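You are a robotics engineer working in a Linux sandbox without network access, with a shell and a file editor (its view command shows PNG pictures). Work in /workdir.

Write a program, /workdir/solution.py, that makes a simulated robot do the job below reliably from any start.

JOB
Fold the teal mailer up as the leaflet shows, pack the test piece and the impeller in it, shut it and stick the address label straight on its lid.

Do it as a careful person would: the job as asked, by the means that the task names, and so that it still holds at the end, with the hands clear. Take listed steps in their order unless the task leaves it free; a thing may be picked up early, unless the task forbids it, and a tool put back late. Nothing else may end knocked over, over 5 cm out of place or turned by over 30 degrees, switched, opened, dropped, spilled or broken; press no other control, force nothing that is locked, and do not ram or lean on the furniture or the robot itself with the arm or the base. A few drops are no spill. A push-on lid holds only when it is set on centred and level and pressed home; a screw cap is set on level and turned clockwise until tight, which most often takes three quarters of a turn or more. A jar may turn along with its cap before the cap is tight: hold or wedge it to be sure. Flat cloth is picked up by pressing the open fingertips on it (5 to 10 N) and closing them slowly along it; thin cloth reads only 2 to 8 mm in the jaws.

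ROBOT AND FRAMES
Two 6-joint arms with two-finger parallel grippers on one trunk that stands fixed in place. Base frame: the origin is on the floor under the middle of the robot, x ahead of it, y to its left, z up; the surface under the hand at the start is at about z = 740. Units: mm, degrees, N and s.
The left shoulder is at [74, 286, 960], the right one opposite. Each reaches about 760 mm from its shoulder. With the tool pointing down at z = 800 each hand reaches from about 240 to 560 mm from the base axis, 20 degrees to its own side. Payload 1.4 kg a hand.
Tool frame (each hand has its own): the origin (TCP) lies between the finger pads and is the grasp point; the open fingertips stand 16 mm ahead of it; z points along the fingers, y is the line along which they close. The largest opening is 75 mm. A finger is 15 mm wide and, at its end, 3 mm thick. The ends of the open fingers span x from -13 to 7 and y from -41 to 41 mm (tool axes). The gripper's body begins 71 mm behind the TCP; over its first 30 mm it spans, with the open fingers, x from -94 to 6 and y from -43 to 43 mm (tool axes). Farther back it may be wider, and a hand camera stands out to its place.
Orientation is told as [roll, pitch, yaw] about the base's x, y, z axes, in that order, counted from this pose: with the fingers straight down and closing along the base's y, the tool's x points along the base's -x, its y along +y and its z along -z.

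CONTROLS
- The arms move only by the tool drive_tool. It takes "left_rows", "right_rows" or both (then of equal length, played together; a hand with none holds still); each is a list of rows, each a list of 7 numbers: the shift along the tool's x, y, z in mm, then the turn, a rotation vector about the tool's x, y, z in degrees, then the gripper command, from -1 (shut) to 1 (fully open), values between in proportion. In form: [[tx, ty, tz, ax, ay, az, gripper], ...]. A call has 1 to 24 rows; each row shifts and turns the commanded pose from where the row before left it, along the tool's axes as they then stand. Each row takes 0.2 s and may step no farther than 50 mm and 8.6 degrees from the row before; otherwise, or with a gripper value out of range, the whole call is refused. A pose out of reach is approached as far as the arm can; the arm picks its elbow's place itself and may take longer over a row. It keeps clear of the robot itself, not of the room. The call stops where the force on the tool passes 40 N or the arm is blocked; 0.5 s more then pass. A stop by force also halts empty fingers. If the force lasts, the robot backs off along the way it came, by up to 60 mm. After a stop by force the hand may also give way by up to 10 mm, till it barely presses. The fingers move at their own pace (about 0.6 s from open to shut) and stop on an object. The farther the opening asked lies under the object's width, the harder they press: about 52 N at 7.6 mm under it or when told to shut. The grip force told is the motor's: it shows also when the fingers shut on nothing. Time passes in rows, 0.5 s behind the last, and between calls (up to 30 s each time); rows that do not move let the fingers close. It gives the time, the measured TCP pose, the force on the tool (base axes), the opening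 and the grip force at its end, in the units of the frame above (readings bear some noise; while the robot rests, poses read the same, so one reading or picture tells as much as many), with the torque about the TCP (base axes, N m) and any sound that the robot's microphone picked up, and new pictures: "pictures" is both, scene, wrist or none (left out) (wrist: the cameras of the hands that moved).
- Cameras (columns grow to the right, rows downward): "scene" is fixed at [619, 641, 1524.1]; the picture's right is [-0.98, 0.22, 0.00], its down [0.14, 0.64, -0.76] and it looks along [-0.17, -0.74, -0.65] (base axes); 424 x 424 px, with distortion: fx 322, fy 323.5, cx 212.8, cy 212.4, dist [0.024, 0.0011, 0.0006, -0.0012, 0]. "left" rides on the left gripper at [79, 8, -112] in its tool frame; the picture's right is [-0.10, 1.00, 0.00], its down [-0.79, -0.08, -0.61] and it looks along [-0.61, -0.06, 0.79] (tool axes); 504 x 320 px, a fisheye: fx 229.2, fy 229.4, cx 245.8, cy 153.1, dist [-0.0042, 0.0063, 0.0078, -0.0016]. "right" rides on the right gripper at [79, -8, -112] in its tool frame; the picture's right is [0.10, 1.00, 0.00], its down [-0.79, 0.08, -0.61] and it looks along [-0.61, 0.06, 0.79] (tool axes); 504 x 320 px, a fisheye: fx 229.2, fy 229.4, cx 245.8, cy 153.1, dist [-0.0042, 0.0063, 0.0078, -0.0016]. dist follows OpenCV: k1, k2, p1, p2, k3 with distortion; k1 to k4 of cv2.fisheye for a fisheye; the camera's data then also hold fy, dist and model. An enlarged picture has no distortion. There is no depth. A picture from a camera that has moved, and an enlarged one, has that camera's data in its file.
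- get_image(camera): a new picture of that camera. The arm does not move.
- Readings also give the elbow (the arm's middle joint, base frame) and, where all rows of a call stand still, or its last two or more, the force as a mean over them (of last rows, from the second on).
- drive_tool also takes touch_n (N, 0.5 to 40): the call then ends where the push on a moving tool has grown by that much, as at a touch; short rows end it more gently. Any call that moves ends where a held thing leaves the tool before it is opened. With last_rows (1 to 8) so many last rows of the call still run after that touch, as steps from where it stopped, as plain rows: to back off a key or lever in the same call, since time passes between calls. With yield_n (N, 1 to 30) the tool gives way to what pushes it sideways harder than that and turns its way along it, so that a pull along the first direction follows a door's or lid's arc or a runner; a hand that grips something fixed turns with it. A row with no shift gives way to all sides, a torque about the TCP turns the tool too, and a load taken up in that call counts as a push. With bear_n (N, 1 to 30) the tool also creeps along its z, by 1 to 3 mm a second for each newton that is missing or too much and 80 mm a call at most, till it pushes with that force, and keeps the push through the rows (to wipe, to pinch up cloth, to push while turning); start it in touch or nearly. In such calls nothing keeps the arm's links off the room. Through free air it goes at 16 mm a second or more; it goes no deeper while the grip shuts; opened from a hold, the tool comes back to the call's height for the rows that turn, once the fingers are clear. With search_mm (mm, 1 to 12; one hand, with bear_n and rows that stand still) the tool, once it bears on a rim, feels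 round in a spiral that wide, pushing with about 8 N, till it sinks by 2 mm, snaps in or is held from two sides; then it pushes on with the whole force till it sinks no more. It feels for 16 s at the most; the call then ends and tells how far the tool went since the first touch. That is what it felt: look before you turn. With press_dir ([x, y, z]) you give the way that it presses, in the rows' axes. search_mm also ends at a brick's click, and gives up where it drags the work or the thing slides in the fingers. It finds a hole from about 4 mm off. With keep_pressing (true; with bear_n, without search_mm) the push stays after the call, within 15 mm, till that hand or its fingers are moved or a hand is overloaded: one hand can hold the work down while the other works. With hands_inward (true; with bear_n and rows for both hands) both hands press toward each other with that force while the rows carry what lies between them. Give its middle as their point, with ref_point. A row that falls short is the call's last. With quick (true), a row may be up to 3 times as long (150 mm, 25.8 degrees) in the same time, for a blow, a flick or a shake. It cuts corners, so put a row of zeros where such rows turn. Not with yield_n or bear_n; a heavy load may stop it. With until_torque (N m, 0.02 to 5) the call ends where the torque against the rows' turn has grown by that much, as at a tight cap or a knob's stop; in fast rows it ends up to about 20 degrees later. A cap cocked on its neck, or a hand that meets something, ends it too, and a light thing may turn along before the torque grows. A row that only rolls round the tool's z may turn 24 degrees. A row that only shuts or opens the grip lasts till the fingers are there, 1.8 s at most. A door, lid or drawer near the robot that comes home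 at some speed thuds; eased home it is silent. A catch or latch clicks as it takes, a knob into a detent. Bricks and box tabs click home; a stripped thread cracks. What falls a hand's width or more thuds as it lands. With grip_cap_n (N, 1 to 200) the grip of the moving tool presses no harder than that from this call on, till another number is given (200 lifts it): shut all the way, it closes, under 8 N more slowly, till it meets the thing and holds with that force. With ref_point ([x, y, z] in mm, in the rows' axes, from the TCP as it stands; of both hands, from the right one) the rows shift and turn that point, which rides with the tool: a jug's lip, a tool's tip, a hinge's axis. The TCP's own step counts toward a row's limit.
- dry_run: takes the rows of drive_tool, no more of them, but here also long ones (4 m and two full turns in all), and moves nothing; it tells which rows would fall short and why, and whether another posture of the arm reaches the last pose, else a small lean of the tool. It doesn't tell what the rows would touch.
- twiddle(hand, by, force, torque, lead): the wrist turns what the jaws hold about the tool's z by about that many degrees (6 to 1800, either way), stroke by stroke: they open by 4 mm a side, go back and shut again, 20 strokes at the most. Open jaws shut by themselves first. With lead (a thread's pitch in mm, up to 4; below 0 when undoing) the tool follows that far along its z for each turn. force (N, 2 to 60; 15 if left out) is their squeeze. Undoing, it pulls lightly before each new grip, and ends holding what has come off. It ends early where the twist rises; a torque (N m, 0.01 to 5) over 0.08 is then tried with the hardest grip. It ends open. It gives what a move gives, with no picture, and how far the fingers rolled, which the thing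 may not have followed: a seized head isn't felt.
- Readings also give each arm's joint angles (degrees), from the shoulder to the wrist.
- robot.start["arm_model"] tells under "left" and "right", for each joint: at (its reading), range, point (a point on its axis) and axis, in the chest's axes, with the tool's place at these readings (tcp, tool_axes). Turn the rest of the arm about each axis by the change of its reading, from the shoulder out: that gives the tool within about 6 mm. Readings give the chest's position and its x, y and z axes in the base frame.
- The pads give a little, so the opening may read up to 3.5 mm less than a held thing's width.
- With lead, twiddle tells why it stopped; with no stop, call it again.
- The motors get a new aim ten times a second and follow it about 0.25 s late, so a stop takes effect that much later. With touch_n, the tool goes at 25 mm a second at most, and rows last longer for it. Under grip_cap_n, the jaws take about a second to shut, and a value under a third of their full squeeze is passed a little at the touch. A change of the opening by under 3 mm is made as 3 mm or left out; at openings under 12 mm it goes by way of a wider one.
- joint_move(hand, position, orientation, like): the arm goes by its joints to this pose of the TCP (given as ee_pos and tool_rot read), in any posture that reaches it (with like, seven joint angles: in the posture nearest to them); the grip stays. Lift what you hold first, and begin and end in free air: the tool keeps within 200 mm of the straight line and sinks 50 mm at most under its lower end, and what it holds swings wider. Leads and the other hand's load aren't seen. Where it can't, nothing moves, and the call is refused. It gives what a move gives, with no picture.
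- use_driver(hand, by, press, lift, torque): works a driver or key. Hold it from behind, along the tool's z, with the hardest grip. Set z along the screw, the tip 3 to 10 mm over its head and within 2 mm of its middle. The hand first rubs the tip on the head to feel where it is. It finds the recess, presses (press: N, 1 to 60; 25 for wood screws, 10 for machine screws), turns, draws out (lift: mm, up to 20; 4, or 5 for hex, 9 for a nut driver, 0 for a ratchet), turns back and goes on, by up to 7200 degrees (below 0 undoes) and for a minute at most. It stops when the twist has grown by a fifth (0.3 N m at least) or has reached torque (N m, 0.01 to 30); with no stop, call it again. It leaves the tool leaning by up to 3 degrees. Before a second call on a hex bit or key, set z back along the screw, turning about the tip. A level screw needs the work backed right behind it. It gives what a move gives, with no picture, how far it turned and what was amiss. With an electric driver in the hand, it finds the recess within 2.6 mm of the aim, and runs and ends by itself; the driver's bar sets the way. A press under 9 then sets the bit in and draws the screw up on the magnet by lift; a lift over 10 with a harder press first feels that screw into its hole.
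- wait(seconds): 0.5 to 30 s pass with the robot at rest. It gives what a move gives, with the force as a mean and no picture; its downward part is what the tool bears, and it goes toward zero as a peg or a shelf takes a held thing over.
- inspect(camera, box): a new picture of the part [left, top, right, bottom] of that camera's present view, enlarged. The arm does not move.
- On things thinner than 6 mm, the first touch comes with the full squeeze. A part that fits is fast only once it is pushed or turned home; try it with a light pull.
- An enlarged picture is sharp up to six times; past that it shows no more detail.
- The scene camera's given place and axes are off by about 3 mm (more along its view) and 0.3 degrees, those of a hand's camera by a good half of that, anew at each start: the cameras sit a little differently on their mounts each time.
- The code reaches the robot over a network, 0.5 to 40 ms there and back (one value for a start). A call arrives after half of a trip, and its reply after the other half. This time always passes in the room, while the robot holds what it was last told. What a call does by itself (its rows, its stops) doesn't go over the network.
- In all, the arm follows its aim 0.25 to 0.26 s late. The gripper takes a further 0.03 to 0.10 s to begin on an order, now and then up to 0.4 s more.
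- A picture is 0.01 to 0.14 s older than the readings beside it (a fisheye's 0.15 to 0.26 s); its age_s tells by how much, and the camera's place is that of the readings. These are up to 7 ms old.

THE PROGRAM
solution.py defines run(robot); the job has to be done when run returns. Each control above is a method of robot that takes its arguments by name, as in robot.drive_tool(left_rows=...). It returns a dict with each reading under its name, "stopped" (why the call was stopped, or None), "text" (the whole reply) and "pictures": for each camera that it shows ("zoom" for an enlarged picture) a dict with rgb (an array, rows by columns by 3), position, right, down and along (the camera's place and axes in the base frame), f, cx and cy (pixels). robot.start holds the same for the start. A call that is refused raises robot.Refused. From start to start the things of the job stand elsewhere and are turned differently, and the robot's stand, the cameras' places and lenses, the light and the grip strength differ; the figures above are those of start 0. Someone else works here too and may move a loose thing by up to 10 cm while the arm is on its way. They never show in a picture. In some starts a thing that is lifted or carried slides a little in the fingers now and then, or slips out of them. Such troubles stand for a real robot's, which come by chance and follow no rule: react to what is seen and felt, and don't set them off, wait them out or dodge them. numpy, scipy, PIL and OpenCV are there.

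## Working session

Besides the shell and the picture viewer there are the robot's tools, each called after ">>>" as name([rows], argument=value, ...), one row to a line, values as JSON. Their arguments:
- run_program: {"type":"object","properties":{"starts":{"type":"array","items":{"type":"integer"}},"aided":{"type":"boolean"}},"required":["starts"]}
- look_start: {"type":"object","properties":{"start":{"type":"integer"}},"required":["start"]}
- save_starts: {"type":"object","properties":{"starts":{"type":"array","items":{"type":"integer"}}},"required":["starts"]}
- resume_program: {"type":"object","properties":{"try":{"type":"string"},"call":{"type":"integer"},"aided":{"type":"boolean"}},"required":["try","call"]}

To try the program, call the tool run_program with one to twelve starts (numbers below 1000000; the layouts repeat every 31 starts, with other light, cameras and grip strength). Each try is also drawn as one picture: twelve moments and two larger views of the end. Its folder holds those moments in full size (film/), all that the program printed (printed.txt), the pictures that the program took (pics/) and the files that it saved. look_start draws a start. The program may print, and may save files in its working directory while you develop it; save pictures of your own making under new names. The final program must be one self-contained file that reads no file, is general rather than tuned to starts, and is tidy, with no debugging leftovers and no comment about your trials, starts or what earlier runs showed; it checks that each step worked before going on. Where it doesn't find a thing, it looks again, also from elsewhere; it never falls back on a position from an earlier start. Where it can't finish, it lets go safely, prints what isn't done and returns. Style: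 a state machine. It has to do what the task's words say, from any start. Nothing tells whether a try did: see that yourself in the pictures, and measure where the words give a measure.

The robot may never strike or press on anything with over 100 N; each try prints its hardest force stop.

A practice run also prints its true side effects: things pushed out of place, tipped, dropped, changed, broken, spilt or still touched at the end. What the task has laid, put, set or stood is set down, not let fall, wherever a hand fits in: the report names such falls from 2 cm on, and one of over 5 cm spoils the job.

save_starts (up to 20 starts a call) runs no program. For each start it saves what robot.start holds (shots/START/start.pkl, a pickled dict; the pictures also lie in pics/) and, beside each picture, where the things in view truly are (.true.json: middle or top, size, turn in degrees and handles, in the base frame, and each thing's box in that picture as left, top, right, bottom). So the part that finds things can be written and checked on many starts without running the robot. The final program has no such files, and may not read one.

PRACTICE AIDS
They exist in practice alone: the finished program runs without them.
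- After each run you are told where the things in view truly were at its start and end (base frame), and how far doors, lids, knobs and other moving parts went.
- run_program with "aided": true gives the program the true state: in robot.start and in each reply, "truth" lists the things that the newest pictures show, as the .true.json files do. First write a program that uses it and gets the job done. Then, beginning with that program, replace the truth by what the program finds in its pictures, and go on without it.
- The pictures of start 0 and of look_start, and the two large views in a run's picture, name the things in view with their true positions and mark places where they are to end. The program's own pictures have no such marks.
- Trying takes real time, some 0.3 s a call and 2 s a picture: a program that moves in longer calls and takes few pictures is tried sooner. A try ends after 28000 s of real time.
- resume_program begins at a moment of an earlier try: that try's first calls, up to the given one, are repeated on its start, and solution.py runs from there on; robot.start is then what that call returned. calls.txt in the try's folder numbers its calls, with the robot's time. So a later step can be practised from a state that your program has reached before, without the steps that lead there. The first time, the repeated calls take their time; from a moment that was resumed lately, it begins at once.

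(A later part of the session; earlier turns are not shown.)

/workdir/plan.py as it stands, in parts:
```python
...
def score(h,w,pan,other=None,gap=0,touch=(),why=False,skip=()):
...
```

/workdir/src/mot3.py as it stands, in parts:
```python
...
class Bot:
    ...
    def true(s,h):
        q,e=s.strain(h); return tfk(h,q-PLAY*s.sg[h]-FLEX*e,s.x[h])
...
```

View /workdir/pics/m.png

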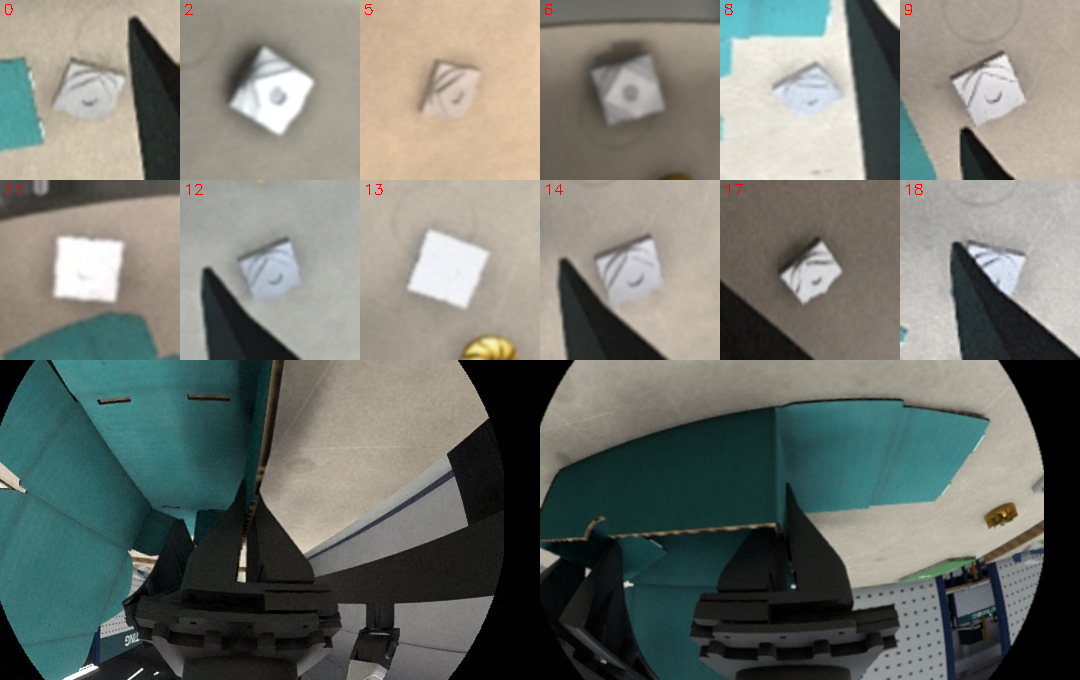

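```bash
mkdir -p /workdir/fin && cd /workdir/fin && cat > a_geo.py <<'EOF'
"""Fold the mailer, pack it, shut it and label it.

Units are mm, degrees, N and N m. The mailer's own axes are x to its right,
y from its front wall to its lid, and z up from its underside.
"""
import itertools

import cv2
import numpy as np
from scipy.ndimage import map_coordinates
from scipy.spatial.transform import Rotation

TABLE = 740.0
SIDE = {'left': 1, 'right': -1}
OTHER = {'left': 'right', 'right': 'left'}


class Snag(Exception):
    """A step did not work."""


# ---------------------------------------------------------------- geometry

EX, EY, EZ = np.eye(3)
norm = np.linalg.norm


def unit(v):
    return np.asarray(v, float) / norm(v)


def cs(angle):
    return np.cos(np.radians(angle)), np.sin(np.radians(angle))


def wrap(angle):
    return (angle + 180) % 360 - 180


def rot(axis, angle):
    x, y, z = axis
    cross = np.array([[0, -z, y], [z, 0, -x], [-y, x, 0]])
    c, s = cs(angle)
    return np.eye(3) + s * cross + (1 - c) * cross @ cross


def from_vector(v):
    return Rotation.from_rotvec(np.radians(v)).as_matrix()


def to_vector(R):
    return np.degrees(Rotation.from_matrix(R).as_rotvec())


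def frame(z, x):
    z = unit(z)
    x = unit(x - z * np.dot(x, z))
    return np.stack([x, np.cross(z, x), z], 1)


def pointing(heading, pitch, roll):
    """Tool axes for a heading and a pitch below level; at roll 180 the camera is underneath."""
    level = rot(EZ, heading) @ EX
    c, s = cs(pitch)
    return frame(level * c - EZ * s, level * s + EZ * c) @ rot(EZ, roll)


def solve(residual, x, sigma, scale, rounds):
    """Robust least squares with a prior of zero and spread sigma; gives x and its spread."""
    prior = np.diag(1 / np.square(sigma))
    for _ in range(rounds):
        r = residual(x)
        J = np.stack([(residual(x + 0.01 * e) - r) / 0.01 for e in np.eye(len(x))], 1)
        weight = 1 / (scale ** 2 + r ** 2) / 4
        H = J.T @ (J * weight[:, None]) + prior
        x = x - np.linalg.solve(H, J.T @ (weight * r) + prior @ x)
    return x, np.sqrt(np.diag(np.linalg.inv(H)))


def descend(cost, x, steps, halvings):
    """Pattern search for the least cost near x."""
    least = cost(x)
    for level in range(halvings + 1):
        for _ in range(8):
            before = least
            for step in np.diag(steps) / 2 ** level:
                for trial in (x + step, x - step):
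                    value = cost(trial)
                    if value < least:
                        x, least = trial, value
                        break
            if least == before:
                break
    return x, least


# --------------------------------------------------------------- arm model

JOINT_LOW = np.array([-148, -88, 2, -88, 2, -118.0])
JOINT_HIGH = np.array([173, 118, 175, 88, 178, 118.0])
JOINT_HOME = np.array([0, 0, 90, 0, 90, 0.0])
TRUNK = np.array([-100, -440, 770.0]), np.array([162, 440, 880.0])

# The arm's bulk as capsules: link, both ends in the link's axes, radius.
CAPSULES = np.array([
    [0, -183, -31, 44, -25, 8, 5, 39], [0, 7, -13, -1, 11, 10, -9, 39],         # upper arm
    [1, -62, 2, -7, -20, 1, 69, 33], [1, -2, 0, 35, 5, 1, 71, 31],              # forearm
    [2, -6, 2, -8, 12, 0, -1, 32], [3, -42, -4, -100, -44, -9, -162, 27],       # wrist
    [3, -92, -36, -80, -92, 36, -80, 5], [3, -6, -45, -73, 2, 36, -77, 3],      # rail
    [3, 56, -3, -114, 97, 8, -120, 9],                                          # camera
    [3, 5, 3, 18, 3, 14, -55, 3], [3, 0, 3, 16, -97, 23, -55, 3],               # fingers
    [3, 5, -3, 18, 3, -14, -55, 3], [3, 0, -3, 16, -97, -23, -55, 3]], float)
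RADII = CAPSULES[:, 7]


def chain(hand, q):
    """TCP, tool axes, and a point and the axis of each joint, at joint angles q."""
    s = SIDE[hand]
    points = np.array([[x, 300 * s, z] for x, z in (
        (60, 919.1), (80, 960), (80, 1224), (325, 1284), (399, 1284), (434.3, 1284), (565.3, 1240))])
    axes = np.array([-s * EZ, EY, EY, EY, s * EZ, -s * EX])
    R = rot(EY, 90)
    for i, angle in enumerate(q - JOINT_HOME):
        turn = rot(axes[i], angle)
        points[i + 1:] = (points[i + 1:] - points[i]) @ turn.T + points[i]
        axes[i + 1:] = axes[i + 1:] @ turn.T
        R = turn @ R
    return points[6], R, points[:6], axes


def jacobian(hand, q):
    p, _, points, axes = chain(hand, q)
    return np.vstack([np.cross(axes, p - points).T / 1000, axes.T])


def inverse(hand, p, R):
    """Joint angles for a pose of the TCP, or None beyond the arm's length."""
    s = SIDE[hand]
    x, y, z = p - R @ [44, 0, 166.3] - [60, 300 * s, 960]
    heading = np.degrees(np.arctan2(y, x))
    R = rot(EZ, -heading) @ R
    yaw = np.degrees(np.arcsin(np.clip(R[1, 2], -1, 1)))
    pitch = wrap(np.degrees(np.arctan2(-R[2, 2], R[0, 2])) - 90) + 90
    across = (rot(EY, pitch) @ rot(EZ, yaw)).T @ R[:, 0]
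    roll = np.degrees(np.arctan2(across[1], -across[2]))
    r, z = np.hypot(x, y) - 20 - 74 * cs(pitch)[0], z + 74 * cs(pitch)[1]
    upper, fore = 264, np.hypot(245, 60)
    cosine = (r * r + z * z - upper ** 2 - fore ** 2) / (2 * upper * fore)
    if abs(cosine) > 1:
        return None
    bend = np.arccos(cosine)
    shoulder = np.degrees(np.arctan2(r, z) - np.arctan2(fore * np.sin(bend), upper + fore * cosine))
    elbow = np.degrees(bend + np.arctan2(60, 245))
    return np.array([-s * heading, shoulder, elbow, pitch - shoulder - elbow + 90, 90 + s * yaw, -s * roll])


def margin(q):
    """Degrees to the nearest joint limit."""
    return -99.0 if q is None else min(np.min(q - JOINT_LOW), np.min(JOINT_HIGH - q))


def true_pose(hand, q, error):
    """Where the tool is, given the errors of the joints' zeros and of the arm's mount."""
    p, R = chain(hand, q + error[:6])[:2]
    foot, lean = np.array([60, 300 * SIDE[hand], 900]), from_vector(error[9:12])
    return lean @ (p - foot) + foot + error[6:9], lean @ R


def true_inverse(hand, p, R, error):
    foot, lean = np.array([60, 300 * SIDE[hand], 900]), from_vector(error[9:12])
    q = inverse(hand, lean.T @ (p - foot - error[6:9]) + foot, lean.T @ R)
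    return None if q is None else q - error[:6]


def bulk(hand, q, gap, error, count=8):
    """The arm as balls: their centres and radii."""
    p, R, points, axes = chain(hand, q + error[:6])
    links = [frame(np.cross(points[i + 1] - points[i], axes[1]), points[i + 1] - points[i]) for i in (1, 2, 3)]
    link = CAPSULES[:, 0].astype(int)
    origins, turns = np.array([*points[2:5], p])[link], np.array([*links, R])[link]
    ends = CAPSULES[:, 1:7].reshape(-1, 2, 3).copy()
    ends[8, :, 1] *= SIDE[hand]
    ends[9:, :, 1] += np.sign(ends[9:, :, 1]) * gap / 2
    local = ends[:, :1] + (ends[:, 1:] - ends[:, :1]) * np.linspace(0, 1, count)[:, None]
    centres = (origins[:, None] + np.einsum('kij,knj->kni', turns, local)).reshape(-1, 3)
    foot = np.array([60, 300 * SIDE[hand], 900])
    return (centres - foot) @ from_vector(error[9:12]).T + foot + error[6:9], np.repeat(RADII, count)


def block_distance(points, low, high):
    beyond = np.maximum(low - points, points - high)
    return norm(np.maximum(beyond, 0), axis=-1) + np.minimum(beyond.max(-1), 0)


EOF
cat > b_card.py <<'EOF'
# ------------------------------------------------------- mailer and label

SIGN = {1: '+', -1: '-'}
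HAND = {1: 'right', -1: 'left'}


class Panel:
    """A flat piece, hinged to its parent along a line through hinge."""

    def __init__(self, corners, parent=None, hinge=(0, 0), axis=EX):
        self.parent, self.hinge, self.axis = parent, np.array([*hinge, 1.5]), axis
        corners = np.array(corners, float)
        sides = np.roll(corners, -1, 0) - corners
        rim = [(a + side * k / count, side / count) for a, side in zip(corners, sides)
               for count in [int(norm(side) / 7) + 1] for k in range(count)]
        self.rim, self.along = (np.pad(np.array(v), ((0, 0), (0, 1))) for v in zip(*rim))
        hull = cv2.convexHull(corners.astype('f4'))[:, 0]
        self.normals = np.array([unit([dy, -dx]) for dx, dy in np.roll(hull, -1, 0) - hull])
        self.offsets = np.sum(hull * self.normals, 1)


def mirrored(half):
    return half + [(-x, y) for x, y in half[::-1]]


def mailer_panels():
    panels = {
        'floor': Panel(mirrored([(93.3, -56.5), (93.3, 56.5)])),
        'front': Panel(mirrored([(2, -109.6), (6, -111.2), (9.5, -115), (11, -120.5), (91, -120.5), (91, -56.5)]),
                       'floor', (0, -56.5), -EX),
        'back': Panel(mirrored([(91, 56.5), (91, 119.5)]), 'floor', (0, 56.5)),
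        'lid': Panel(mirrored([(83.5, 119.5), (83.5, 229)]), 'back', (0, 119.5)),
        'flap': Panel(mirrored([(78, 229), (78, 265.5), (76.4, 273.7), (71.9, 280.7), (64.5, 285.9), (56, 287.6)]),
                      'lid', (0, 229))}
    ear = [(90, 60), (139.5, 60), (143.3, 64), (143.3, 102), (119, 116), (90, 118.3)]
    inner = [(225.5, 17), (228.5, 18), (228.5, 41), (225.5, 42), (225.5, 51), (163.1, 54)]
    wing = [(82.2, 123), (95, 125.4), (100.3, 127.8), (109.5, 134.2), (118.5, 143.1), (130, 158.3),
            (137, 169.5), (137, 204.5), (82.2, 224)]
    for s, sign in SIGN.items():
        for name, parent, crease, corners in (
                ('front ear', 'front', 90, [(x, -y) for x, y in ear[::-1]]),
                ('back ear', 'back', 90, ear),
                ('outer', 'floor', 93.3, [(93.3, -58.4), (156.3, -58.4), (156.3, 58.4), (93.3, 58.4)]),
                ('top', 'outer' + sign, 156.3, [(156.3, -56), (163.1, -54), (163.1, 54), (156.3, 56)]),
                ('inner', 'top' + sign, 163.1, [(x, -y) for x, y in inner[::-1]] + inner),
                ('wing', 'lid', 82.2, wing)):
            panels[name + sign] = Panel([(s * x, y) for x, y in corners[::s]], parent, (s * crease, 0), -s * EY)
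    return panels


class Sheet:
    """Hinged panels; the state holds the place of the first and the angle of each other one."""
    panels, thickness = {}, 0

    def __init__(self, **state):
        self.state = {**dict.fromkeys(['x', 'y', 'yaw', 'pitch', 'roll', *self.panels], 0.0), 'z': TABLE, **state}

    def __getitem__(self, name):
        return self.state[name]

    def but(self, **state):
        return type(self)(**{**self.state, **state})

    @property
    def origin(self):
        return np.array([self['x'], self['y'], self['z']])

    @property
    def axes(self):
        return rot(EZ, self['yaw']) @ rot(EX, self['pitch']) @ rot(EY, self['roll'])

    def point(self, *p):
        return self.origin + self.axes @ p

    def frames(self):
        """For each panel, the turn and shift from the flat pattern into the room."""
        out = {}
        for name, panel in self.panels.items():
            R, t = out[panel.parent] if panel.parent else (self.axes, self.origin)
            fold = rot(panel.axis, self[name])
            out[name] = R @ fold, t + R @ (panel.hinge - fold @ panel.hinge)
        return out

    def rims(self, eye):
        """For each panel, points round the face turned to eye, and the steps between them."""
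        return [(panel.rim @ R.T + t + R[:, 2] * self.thickness * (np.dot(eye - t, R[:, 2]) > 1.5), panel.along @ R.T)
                for panel, (R, t) in zip(self.panels.values(), self.frames().values())]

    def distance(self, points):
        nearest = np.full(len(points), np.inf)
        for panel, (R, t) in zip(self.panels.values(), self.frames().values()):
            p = (points - t) @ R
            beyond = np.maximum((p[:, :2] @ panel.normals.T - panel.offsets).max(1), 0)
            nearest = np.minimum(nearest, np.hypot(beyond, p[:, 2] - 1.5) - 1.5)
        return nearest


class Mailer(Sheet):
    panels, thickness, colour = mailer_panels(), 3, 'teal'

    def aimed(self, side, heading, pitch, roll):
        """Tool axes for the hand at that side; heading 0 is toward the lid, 90 toward the middle."""
        return pointing(self['yaw'] + 90 + side * heading, pitch, -side * roll)


class Label(Sheet):
    """The barcode end, which overhangs the feeder, is at y = -45."""
    panels, colour = {'label': Panel(mirrored([(30, -45), (30, 45)]))}, 'white'


def crease_moment(angle, length):
    """What it takes to hold a fresh crease at that angle."""
    return 3.6e-5 * length * np.clip(max(13, 0.48 * angle), 0, max(angle, 0))


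EOF
cat > c_vis.py <<'EOF'
# ------------------------------------------------------------------ vision

TABLE_TINT = np.array([1.0, 0.94, 0.85])


def camera_axes(picture):
    u, _, v = np.linalg.svd(np.stack([picture['right'], picture['down'], picture['along']], 1))
    return u @ v


def project(picture, p):
    """Pixels of points given in the camera's axes."""
    x, y, z = np.moveaxis(p, -1, 0)
    k = picture.get('dist')
    if picture.get('model') == 'fisheye':
        r = np.hypot(x, y) + 1e-9
        angle = np.minimum(np.arctan2(r, z), 1.6)
        stretch = angle * np.polyval([*k[3::-1], 1], angle ** 2) / r
        u, v = x * stretch, y * stretch
    else:
        u, v = (np.clip(w / np.maximum(z, 1), -2, 2) for w in (x, y))
        if k is not None:
            r2 = u * u + v * v
            stretch = np.polyval([k[4], k[1], k[0], 1], r2)
            u, v = (u * stretch + 2 * k[2] * u * v + k[3] * (r2 + 2 * u * u),
                    v * stretch + 2 * k[3] * u * v + k[2] * (r2 + 2 * v * v))
    return np.stack([picture['f'] * u + picture['cx'], picture.get('fy', picture['f']) * v + picture['cy']], -1)


class View:
    """A picture, freed of its colour cast, with the place of its camera."""

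    def __init__(self, picture, eye, axes):
        self.picture, self.eye, self.axes = picture, eye, axes
        rgb = cv2.GaussianBlur(picture['rgb'].astype('f4'), (0, 0), 0.7)
        lit = rgb[rgb.min(2) > 0.35 * np.percentile(rgb.min(2), 95)]
        warmth = lit[:, 0] / (lit[:, 1] + lit[:, 2] + 1)
        table = np.median(lit[warmth >= np.percentile(warmth, 70)], 0)
        self.rgb = rgb * np.clip(TABLE_TINT * table[0] / (table + 1), 0.7, 1.4).astype('f4')
        self.hidden = (rgb.max(2) < 10).astype('u1')
        red, cyan, grey = self.rgb[..., 0], self.rgb[..., 1:].min(2), self.rgb.min(2)
        # For each colour: an image whose steps mark its edges, and how much a pixel is of it.
        self.colours = {'teal': (cyan - red, (cyan - red) / (cyan + red + 20) / 0.34),
                        'white': (grey, grey / np.percentile(grey, 99) * 0.8)}

    def pixels(self, points):
        return project(self.picture, (points - self.eye) @ self.axes)

    def sample(self, image, pixels, outside=0):
        return map_coordinates(image, [pixels[..., 1], pixels[..., 0]], float, order=1, cval=outside)

    def hide_balls(self, centres, radii):
        p = (centres - self.eye) @ self.axes
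        for pixel, depth, far, radius in zip(self.pixels(centres), p[:, 2], norm(p, axis=1), radii):
            if depth > 0.2 * far and far > 1.3 * radius:
                size = self.picture['f'] * radius / np.sqrt(far * depth)
                cv2.circle(self.hidden, pixel.astype(int).tolist(), int(size) + 2, 1, -1)

    def hide_gripper(self, p, R, gap, spare):
        g = gap / 2
        finger = np.array([(7, g, 16), (7, g + 3, 16), (-5, g, 16), (-5, g + 3, 16), (7, g + 24, -50),
                           (7, g + 24, -70), (7, g, -70), (-94, g, -60), (-94, g + 24, -60), (-50, g, -28)])
        palm = np.array(list(itertools.product((-94, 7), (-g - 24, -43, 0, 43, g + 24), (-63, -90, -130))))
        for corners in (finger, finger * [1, -1, 1], palm):
            hull = cv2.convexHull(self.pixels(corners @ R.T + p).astype('i4'))
            cv2.fillConvexPoly(self.hidden, hull, 1)
            cv2.polylines(self.hidden, [hull], True, 1, 2 * spare)

    def silhouette(self, sheet):
        mask = np.zeros_like(self.hidden)
        rims = [points for points, _ in sheet.rims(self.eye)]
        pixels = np.round(self.pixels(np.vstack(rims)) * 8).astype('i4')
        for polygon in np.split(pixels, np.cumsum([len(rim) for rim in rims[:-1]])):
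            cv2.fillPoly(mask, [polygon], 1, shift=3)
        return mask

    def evidence(self, colour):
        """From 1 where a pixel is of that colour to -1 where it is not; 0 where it is hidden."""
        return (np.clip(5 * (self.colours[colour][1] - 0.5), -1, 1) * (1 - self.hidden)).astype('f4')

    def edges(self, sheet, reach):
        """Where the sheet's outline is seen within reach pixels of where it should be.

        Gives the rim points found, their pixels and normals, and how many were looked for.
        """
        points, along = (np.vstack(v) for v in zip(*sheet.rims(self.eye)))
        pixels = self.pixels(points + along / 2)
        normals = (self.pixels(points + along) - self.pixels(points)) @ [[0, -1], [1, 0]]
        normals /= norm(normals, axis=1, keepdims=True) + 1e-9
        mask = cv2.morphologyEx(self.silhouette(sheet), cv2.MORPH_CLOSE, np.ones((5, 5), 'u1'))
        step = self.sample(mask, pixels - 3 * normals) - self.sample(mask, pixels + 3 * normals)
        index = np.flatnonzero((abs(step) > 0.9) & (self.sample(self.hidden, pixels, 1) == 0))
        pixels, normals = pixels[index], normals[index] * np.sign(step[index])[:, None]

        offsets = np.arange(-reach - 3, reach + 3.1, 0.5)
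        lines = pixels[:, None] + normals[:, None] * offsets[:, None]
        level, share = (self.sample(image, lines) for image in self.colours[sheet.colour])
        hidden = self.sample(self.hidden, lines, 1) > 0
        drop = level[:, :-2] - level[:, 2:]
        before, here, after = drop[:, 4:-6], drop[:, 5:-5], drop[:, 6:-4]
        inside, outside = share[:, 1:-11], share[:, 11:-1]
        edge = (inside > 0.4) & (outside < 0.6 * inside) & ~hidden[:, 1:-11] & ~hidden[:, 11:-1]
        edge &= (here >= before) & (here >= after) & (here > 0.12 * (level[:, 1:-11] - level[:, 11:-1]))
        offsets = offsets[6:-6] + np.clip(0.25 * (after - before) / (2 * here - before - after + 1e-6), -0.5, 0.5)
        found = np.flatnonzero(edge.any(1))
        offsets = offsets[found, np.argmin(np.where(edge, abs(offsets), np.inf), 1)[found]]
        return index[found], pixels[found] + normals[found] * offsets[:, None], normals[found], len(index)


def rim_points(sheet, eye):
    return np.vstack([points + along / 2 for points, along in sheet.rims(eye)])


def overlap(sheet, views):
    """A cost that falls as the silhouette covers more of the sheet's colour and less of anything else."""
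    evidence = [view.evidence(sheet.colour) for view in views]
    return lambda trial: -sum(np.vdot(view.silhouette(trial), e) for view, e in zip(views, evidence))


def fit(sheet, views, sigma, search=True):
    """Adjust the parts of the state that sigma names to the pictures.

    Gives the new sheet, the spread left in each part, and the share of the outline that was seen in place.
    """
    names, spread = list(sigma), np.array(list(sigma.values()), float)

    def moved(x):
        return sheet.but(**{name: sheet[name] + change for name, change in zip(names, x)})

    x = np.zeros(len(names))
    if search:
        cost = overlap(sheet, views)
        x, _ = descend(lambda x: cost(moved(x)) / 60 + np.sum((x / spread) ** 2), x, spread, 3)
    for reach in (10, 6, 3, 3):
        matches = [view.edges(moved(x), reach) for view in views]

        def residual(x):
            trial = moved(x)
            return np.concatenate([np.sum((view.pixels(rim_points(trial, view.eye)[index]) - pixels) * normals, 1)
                                   for view, (index, pixels, normals, _) in zip(views, matches)])

        x, left = solve(residual, x, spread, reach / 3, 2)
    return moved(x), dict(zip(names, left)), np.sum(abs(residual(x)) < 2) / max(sum(m[3] for m in matches), 30)


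class Plan:
    """A view redrawn as seen from straight above, at one height; rows run along x, columns along y."""

    def __init__(self, view, height, xs, ys, step):
        self.step = step
        self.grid = np.stack(np.meshgrid(np.arange(*xs, step), np.arange(*ys, step), height, indexing='ij'), -1)[:, :, 0]
        self.pixels = view.pixels(self.grid).astype('f4')
        self.rgb = self.draw(view.rgb)
        self.seen = self.draw(1 - view.hidden) > 0

    def draw(self, image):
        return cv2.remap(image, self.pixels, None, cv2.INTER_LINEAR)

    def peak(self, score):
        return self.grid[np.unravel_index(np.argmax(score), score.shape)]


def find_blank(view):
    """The flat mailer, wherever it lies, and the share of its outline that was seen."""
    plan = Plan(view, TABLE, (150, 740), (-450, 450), 5.0)
    centre = plan.peak(cv2.GaussianBlur(np.maximum(plan.draw(view.evidence('teal')), 0), (0, 0), 18))
    cost = overlap(Mailer(), [view])

    def laid(x):
        middle = centre + [x[0], x[1], 0] - rot(EZ, x[2]) @ [0, 55, 0]
        return Mailer(x=middle[0], y=middle[1], yaw=wrap(x[2]))

    trials = [descend(lambda x: cost(laid(x)), np.array([0, 0, yaw]), [20, 20, 10], 1) for yaw in range(0, 360, 30)]
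    blank, _, seen = fit(laid(min(trials, key=lambda trial: trial[1])[0]), [view], dict(x=15, y=15, yaw=6))
    return blank, seen


EOF
cat > /workdir/ld.py <<'EOF'
import glob,pickle,json,time,sys,os
os.chdir('/workdir')
exec(''.join(open(f).read() for f in sorted(glob.glob('/workdir/fin/[a-y]_*.py'))),globals())
np.set_printoptions(precision=1,suppress=True,linewidth=200)
TRUE={'front':'front wall','back':'back wall','lid':'lid','flap':'tuck flap'}
for _n,_s in (('+','right '),('-','left ')):
    TRUE.update({k+_n:_s+v for k,v in {'front ear':'front ear','back ear':'back ear','outer':'outer wall','top':'wall top','inner':'inner wall','wing':'lid wing'}.items()})
def things(n):
    T={}
    for f in glob.glob(f'shots/{n}/pics/*.true.json'):
        for t in json.load(open(f))['things']: T[t['name']]=t
    return T
def reading(r,h): return np.array(r[h+'_ee_pos']),Rotation.from_euler('xyz',r[h+'_tool_rot'],degrees=True).as_matrix()@np.diag([-1.,1,-1])
def overlay(v,sheets,gamma=.75):
    im=(255*np.clip(v.rgb/np.percentile(v.rgb,99),0,1)**gamma).astype('u1'); im[v.hidden>0]=im[v.hidden>0]//2+np.array([50,0,50],'u1')
    for s,col in zip(sheets,((255,0,0),(255,255,0))):
        for p,_ in s.rims(v.eye): cv2.polylines(im,[np.round(v.pixels(p)*8).astype('i4')],True,col,1,cv2.LINE_AA,3)
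    return im
def sheet(ims,nc,sc=1):
    ims=[cv2.resize(i,None,fx=sc,fy=sc,interpolation=cv2.INTER_AREA if sc<1 else cv2.INTER_CUBIC) for i in ims]; h,w=max(i.shape[0] for i in ims),max(i.shape[1] for i in ims)
    M=np.zeros((h*((len(ims)+nc-1)//nc),w*min(nc,len(ims)),3),'u1')
    for k,i in enumerate(ims): M[h*(k//nc):h*(k//nc)+i.shape[0],w*(k%nc):w*(k%nc)+i.shape[1]]=i
    cv2.imwrite('/workdir/pics/m.png',M[...,::-1])
EOF
cat > /tmp/v1.py <<'EOF'
exec(open('/workdir/ld.py').read())
ims=[]
for n in range(31):
    S=pickle.load(open(f'shots/{n}/start.pkl','rb')); pic=S['pictures']['scene']; t0=time.time()
    v=View(pic,np.array(pic['position']),camera_axes(pic))
    for h in SIDE:
        p,R=reading(S,h); q=inverse(h,p,R); c,r=bulk(h,q,75,np.zeros(18)); v.hide_balls(c,r+8); v.hide_gripper(p,R,75,3)
    m,seen=find_blank(v); t=things(n)['teal mailer']
    print(n,m.origin[:2]-t['centre'][:2],round(wrap(m['yaw']-t['yaw']),1),round(seen,2),round(time.time()-t0,1),end=' | ' if n%2 else ' ; ')
    if n in (0,3,6,9,13,15): ims.append(overlay(v,[m]))
sheet(ims,3,.9)
EOF
python3 /tmp/v1.py
```

```text
0 [ -0.9 -10.7] -0.1 0.97 1.5 ; 1 [-2.8  5.5] 0.2 0.95 1.7 | 2 [-3.3  6.7] -0.2 0.94 1.6 ; 3 [-4.3  4. ] 0.2 0.95 1.5 | 4 [-1.9 -9.9] -0.2 0.98 1.5 ; 5 [-0.2 12.1] 0.5 0.94 1.3 | 6 [-1.5 -0.3] 0.5 0.99 1.6 ; 7 [-2.6 -0.6] -0.1 0.96 1.7 | 8 [ -3.1 -12.1] 0.3 0.97 1.7 ; 9 [-1.9  2.7] 0.1 0.88 1.6 | 10 [7.  1.2] 0.3 0.99 1.6 ; 11 [-2.7 -3.2] -0.5 0.98 1.4 | 12 [ 5.2 -0.3] 0.1 0.99 1.7 ; 13 [3.1 5.5] 0.0 0.96 3.4 | 14 [ 0.2 -3. ] 0.1 0.99 1.8 ; 15 [ 1.6 -3.7] 0.3 0.99 1.7 | 16 [-2.1 -7.3] -0.7 0.97 1.9 ; 17 [0.2 0.2] 0.5 0.75 1.8 | 18 [ 2.4 -2.2] -0.1 0.96 1.6 ; 19 [3.3 2.6] 0.0 0.97 1.8 | 20 [ 3.7 -2.3] 0.1 0.98 1.8 ; 21 [1.7 0.4] 0.2 0.96 2.0 | 22 [ 6.7 -6.4] -0.1 0.97 1.8 ; 23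 [-0.5  3.9] 0.4 0.94 1.8 | 24 [ 1.9 -2.1] -0.3 0.94 1.5 ; 25 [-2.8  2.2] 0.1 0.94 1.7 | 26 [0.5 2.3] -0.6 0.96 1.8 ; 27 [-0.4  5.8] 0.6 0.98 1.8 | 28 [-1.9 10. ] -0.3 0.84 1.8 ; 29 [3.7 3.9] -0.4 0.95 1.5 | 30 [-6.6  3.9] 0.3 0.93 1.7 ; 
```

```bash
cd /workdir && ls && ls fin src && wc -l fin/* src/*.py && cat fin/a_geo.py
```

```text
__pycache__
cal1.pkl
cal1.py
cal2.py
cal3.py
colT.npy
colfit.py
colfit2.py
colfit3.py
colfit4.py
colx.npy
dv
dv.py
fake.py
fin
flex.pkl
flexfit.py
flexfit2.py
flexrows.pkl
geo.py
id.py
ld.py
mk.sh
mont.py
outl.py
pics
plan.py
pm.py
probe_all.pkl
rect.py
runs
scan1.py
shots
solution.py
src
start0
tab.py
fin:
a_geo.py
b_card.py
c_vis.py

src:
box.py
cache.py
col.py
dev.py
e1.py
e2.py
e3.py
e4.py
e5.py
e6.py
e7.py
kin.py
mot0.py
mot1.py
mot2.py
mot3.py
s1.py
s2.py
s3.py
t1.py
vis0.py
  194 fin/a_geo.py
  115 fin/b_card.py
  177 fin/c_vis.py
   34 src/box.py
    1 src/cache.py
   21 src/col.py
   59 src/dev.py
   21 src/e1.py
   18 src/e2.py
   27 src/e3.py
   33 src/e4.py
   27 src/e5.py
   33 src/e6.py
   15 src/e7.py
   50 src/kin.py
   60 src/mot0.py
   80 src/mot1.py
   94 src/mot2.py
  116 src/mot3.py
   70 src/s1.py
   88 src/s2.py
  118 src/s3.py
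    1 src/t1.py
   63 src/vis0.py
 1515 total
"""Fold the mailer, pack it, shut it and label it.

Units are mm, degrees, N and N m. The mailer's own axes are x to its right,
y from its front wall to its lid, and z up from its underside.
"""
import itertools

import cv2
import numpy as np
from scipy.ndimage import map_coordinates
from scipy.spatial.transform import Rotation

TABLE = 740.0
SIDE = {'left': 1, 'right': -1}
OTHER = {'left': 'right', 'right': 'left'}


class Snag(Exception):
    """A step did not work."""


# ---------------------------------------------------------------- geometry

EX, EY, EZ = np.eye(3)
norm = np.linalg.norm


def unit(v):
    return np.asarray(v, float) / norm(v)


def cs(angle):
    return np.cos(np.radians(angle)), np.sin(np.radians(angle))


def wrap(angle):
    return (angle + 180) % 360 - 180


def rot(axis, angle):
    x, y, z = axis
    cross = np.array([[0, -z, y], [z, 0, -x], [-y, x, 0]])
    c, s = cs(angle)
    return np.eye(3) + s * cross + (1 - c) * cross @ cross


def from_vector(v):
    return Rotation.from_rotvec(np.radians(v)).as_matrix()


def to_vector(R):
    return np.degrees(Rotation.from_matrix(R).as_rotvec())


def frame(z, x):
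    z = unit(z)
    x = unit(x - z * np.dot(x, z))
    return np.stack([x, np.cross(z, x), z], 1)


def pointing(heading, pitch, roll):
    """Tool axes for a heading and a pitch below level; at roll 180 the camera is underneath."""
    level = rot(EZ, heading) @ EX
    c, s = cs(pitch)
    return frame(level * c - EZ * s, level * s + EZ * c) @ rot(EZ, roll)


def solve(residual, x, sigma, scale, rounds):
    """Robust least squares with a prior of zero and spread sigma; gives x and its spread."""
    prior = np.diag(1 / np.square(sigma))
    for _ in range(rounds):
        r = residual(x)
        J = np.stack([(residual(x + 0.01 * e) - r) / 0.01 for e in np.eye(len(x))], 1)
        weight = 1 / (scale ** 2 + r ** 2) / 4
        H = J.T @ (J * weight[:, None]) + prior
        x = x - np.linalg.solve(H, J.T @ (weight * r) + prior @ x)
    return x, np.sqrt(np.diag(np.linalg.inv(H)))


def descend(cost, x, steps, halvings):
    """Pattern search for the least cost near x."""
    least = cost(x)
    for level in range(halvings + 1):
        for _ in range(8):
            before = least
            for step in np.diag(steps) / 2 ** level:
                for trial in (x + step, x - step):
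                    value = cost(trial)
                    if value < least:
                        x, least = trial, value
                        break
            if least == before:
                break
    return x, least


# --------------------------------------------------------------- arm model

JOINT_LOW = np.array([-148, -88, 2, -88, 2, -118.0])
JOINT_HIGH = np.array([173, 118, 175, 88, 178, 118.0])
JOINT_HOME = np.array([0, 0, 90, 0, 90, 0.0])
TRUNK = np.array([-100, -440, 770.0]), np.array([162, 440, 880.0])

# The arm's bulk as capsules: link, both ends in the link's axes, radius.
CAPSULES = np.array([
    [0, -183, -31, 44, -25, 8, 5, 39], [0, 7, -13, -1, 11, 10, -9, 39],         # upper arm
    [1, -62, 2, -7, -20, 1, 69, 33], [1, -2, 0, 35, 5, 1, 71, 31],              # forearm
    [2, -6, 2, -8, 12, 0, -1, 32], [3, -42, -4, -100, -44, -9, -162, 27],       # wrist
    [3, -92, -36, -80, -92, 36, -80, 5], [3, -6, -45, -73, 2, 36, -77, 3],      # rail
    [3, 56, -3, -114, 97, 8, -120, 9],                                          # camera
    [3, 5, 3, 18, 3, 14, -55, 3], [3, 0, 3, 16, -97, 23, -55, 3],               # fingers
    [3, 5, -3, 18, 3, -14, -55, 3], [3, 0, -3, 16, -97, -23, -55, 3]], float)
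RADII = CAPSULES[:, 7]


def chain(hand, q):
    """TCP, tool axes, and a point and the axis of each joint, at joint angles q."""
    s = SIDE[hand]
    points = np.array([[x, 300 * s, z] for x, z in (
        (60, 919.1), (80, 960), (80, 1224), (325, 1284), (399, 1284), (434.3, 1284), (565.3, 1240))])
    axes = np.array([-s * EZ, EY, EY, EY, s * EZ, -s * EX])
    R = rot(EY, 90)
    for i, angle in enumerate(q - JOINT_HOME):
        turn = rot(axes[i], angle)
        points[i + 1:] = (points[i + 1:] - points[i]) @ turn.T + points[i]
        axes[i + 1:] = axes[i + 1:] @ turn.T
        R = turn @ R
    return points[6], R, points[:6], axes


def jacobian(hand, q):
    p, _, points, axes = chain(hand, q)
    return np.vstack([np.cross(axes, p - points).T / 1000, axes.T])


def inverse(hand, p, R):
    """Joint angles for a pose of the TCP, or None beyond the arm's length."""
    s = SIDE[hand]
    x, y, z = p - R @ [44, 0, 166.3] - [60, 300 * s, 960]
    heading = np.degrees(np.arctan2(y, x))
    R = rot(EZ, -heading) @ R
    yaw = np.degrees(np.arcsin(np.clip(R[1, 2], -1, 1)))
    pitch = wrap(np.degrees(np.arctan2(-R[2, 2], R[0, 2])) - 90) + 90
    across = (rot(EY, pitch) @ rot(EZ, yaw)).T @ R[:, 0]
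    roll = np.degrees(np.arctan2(across[1], -across[2]))
    r, z = np.hypot(x, y) - 20 - 74 * cs(pitch)[0], z + 74 * cs(pitch)[1]
    upper, fore = 264, np.hypot(245, 60)
    cosine = (r * r + z * z - upper ** 2 - fore ** 2) / (2 * upper * fore)
    if abs(cosine) > 1:
        return None
    bend = np.arccos(cosine)
    shoulder = np.degrees(np.arctan2(r, z) - np.arctan2(fore * np.sin(bend), upper + fore * cosine))
    elbow = np.degrees(bend + np.arctan2(60, 245))
    return np.array([-s * heading, shoulder, elbow, pitch - shoulder - elbow + 90, 90 + s * yaw, -s * roll])


def margin(q):
    """Degrees to the nearest joint limit."""
    return -99.0 if q is None else min(np.min(q - JOINT_LOW), np.min(JOINT_HIGH - q))


def true_pose(hand, q, error):
    """Where the tool is, given the errors of the joints' zeros and of the arm's mount."""
    p, R = chain(hand, q + error[:6])[:2]
    foot, lean = np.array([60, 300 * SIDE[hand], 900]), from_vector(error[9:12])
    return lean @ (p - foot) + foot + error[6:9], lean @ R


def true_inverse(hand, p, R, error):
    foot, lean = np.array([60, 300 * SIDE[hand], 900]), from_vector(error[9:12])
    q = inverse(hand, lean.T @ (p - foot - error[6:9]) + foot, lean.T @ R)
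    return None if q is None else q - error[:6]


def bulk(hand, q, gap, error, count=8):
    """The arm as balls: their centres and radii."""
    p, R, points, axes = chain(hand, q + error[:6])
    links = [frame(np.cross(points[i + 1] - points[i], axes[1]), points[i + 1] - points[i]) for i in (1, 2, 3)]
    link = CAPSULES[:, 0].astype(int)
    origins, turns = np.array([*points[2:5], p])[link], np.array([*links, R])[link]
    ends = CAPSULES[:, 1:7].reshape(-1, 2, 3).copy()
    ends[8, :, 1] *= SIDE[hand]
    ends[9:, :, 1] += np.sign(ends[9:, :, 1]) * gap / 2
    local = ends[:, :1] + (ends[:, 1:] - ends[:, :1]) * np.linspace(0, 1, count)[:, None]
    centres = (origins[:, None] + np.einsum('kij,knj->kni', turns, local)).reshape(-1, 3)
    foot = np.array([60, 300 * SIDE[hand], 900])
    return (centres - foot) @ from_vector(error[9:12]).T + foot + error[6:9], np.repeat(RADII, count)


def block_distance(points, low, high):
    beyond = np.maximum(low - points, points - high)
    return norm(np.maximum(beyond, 0), axis=-1) + np.minimum(beyond.max(-1), 0)
```

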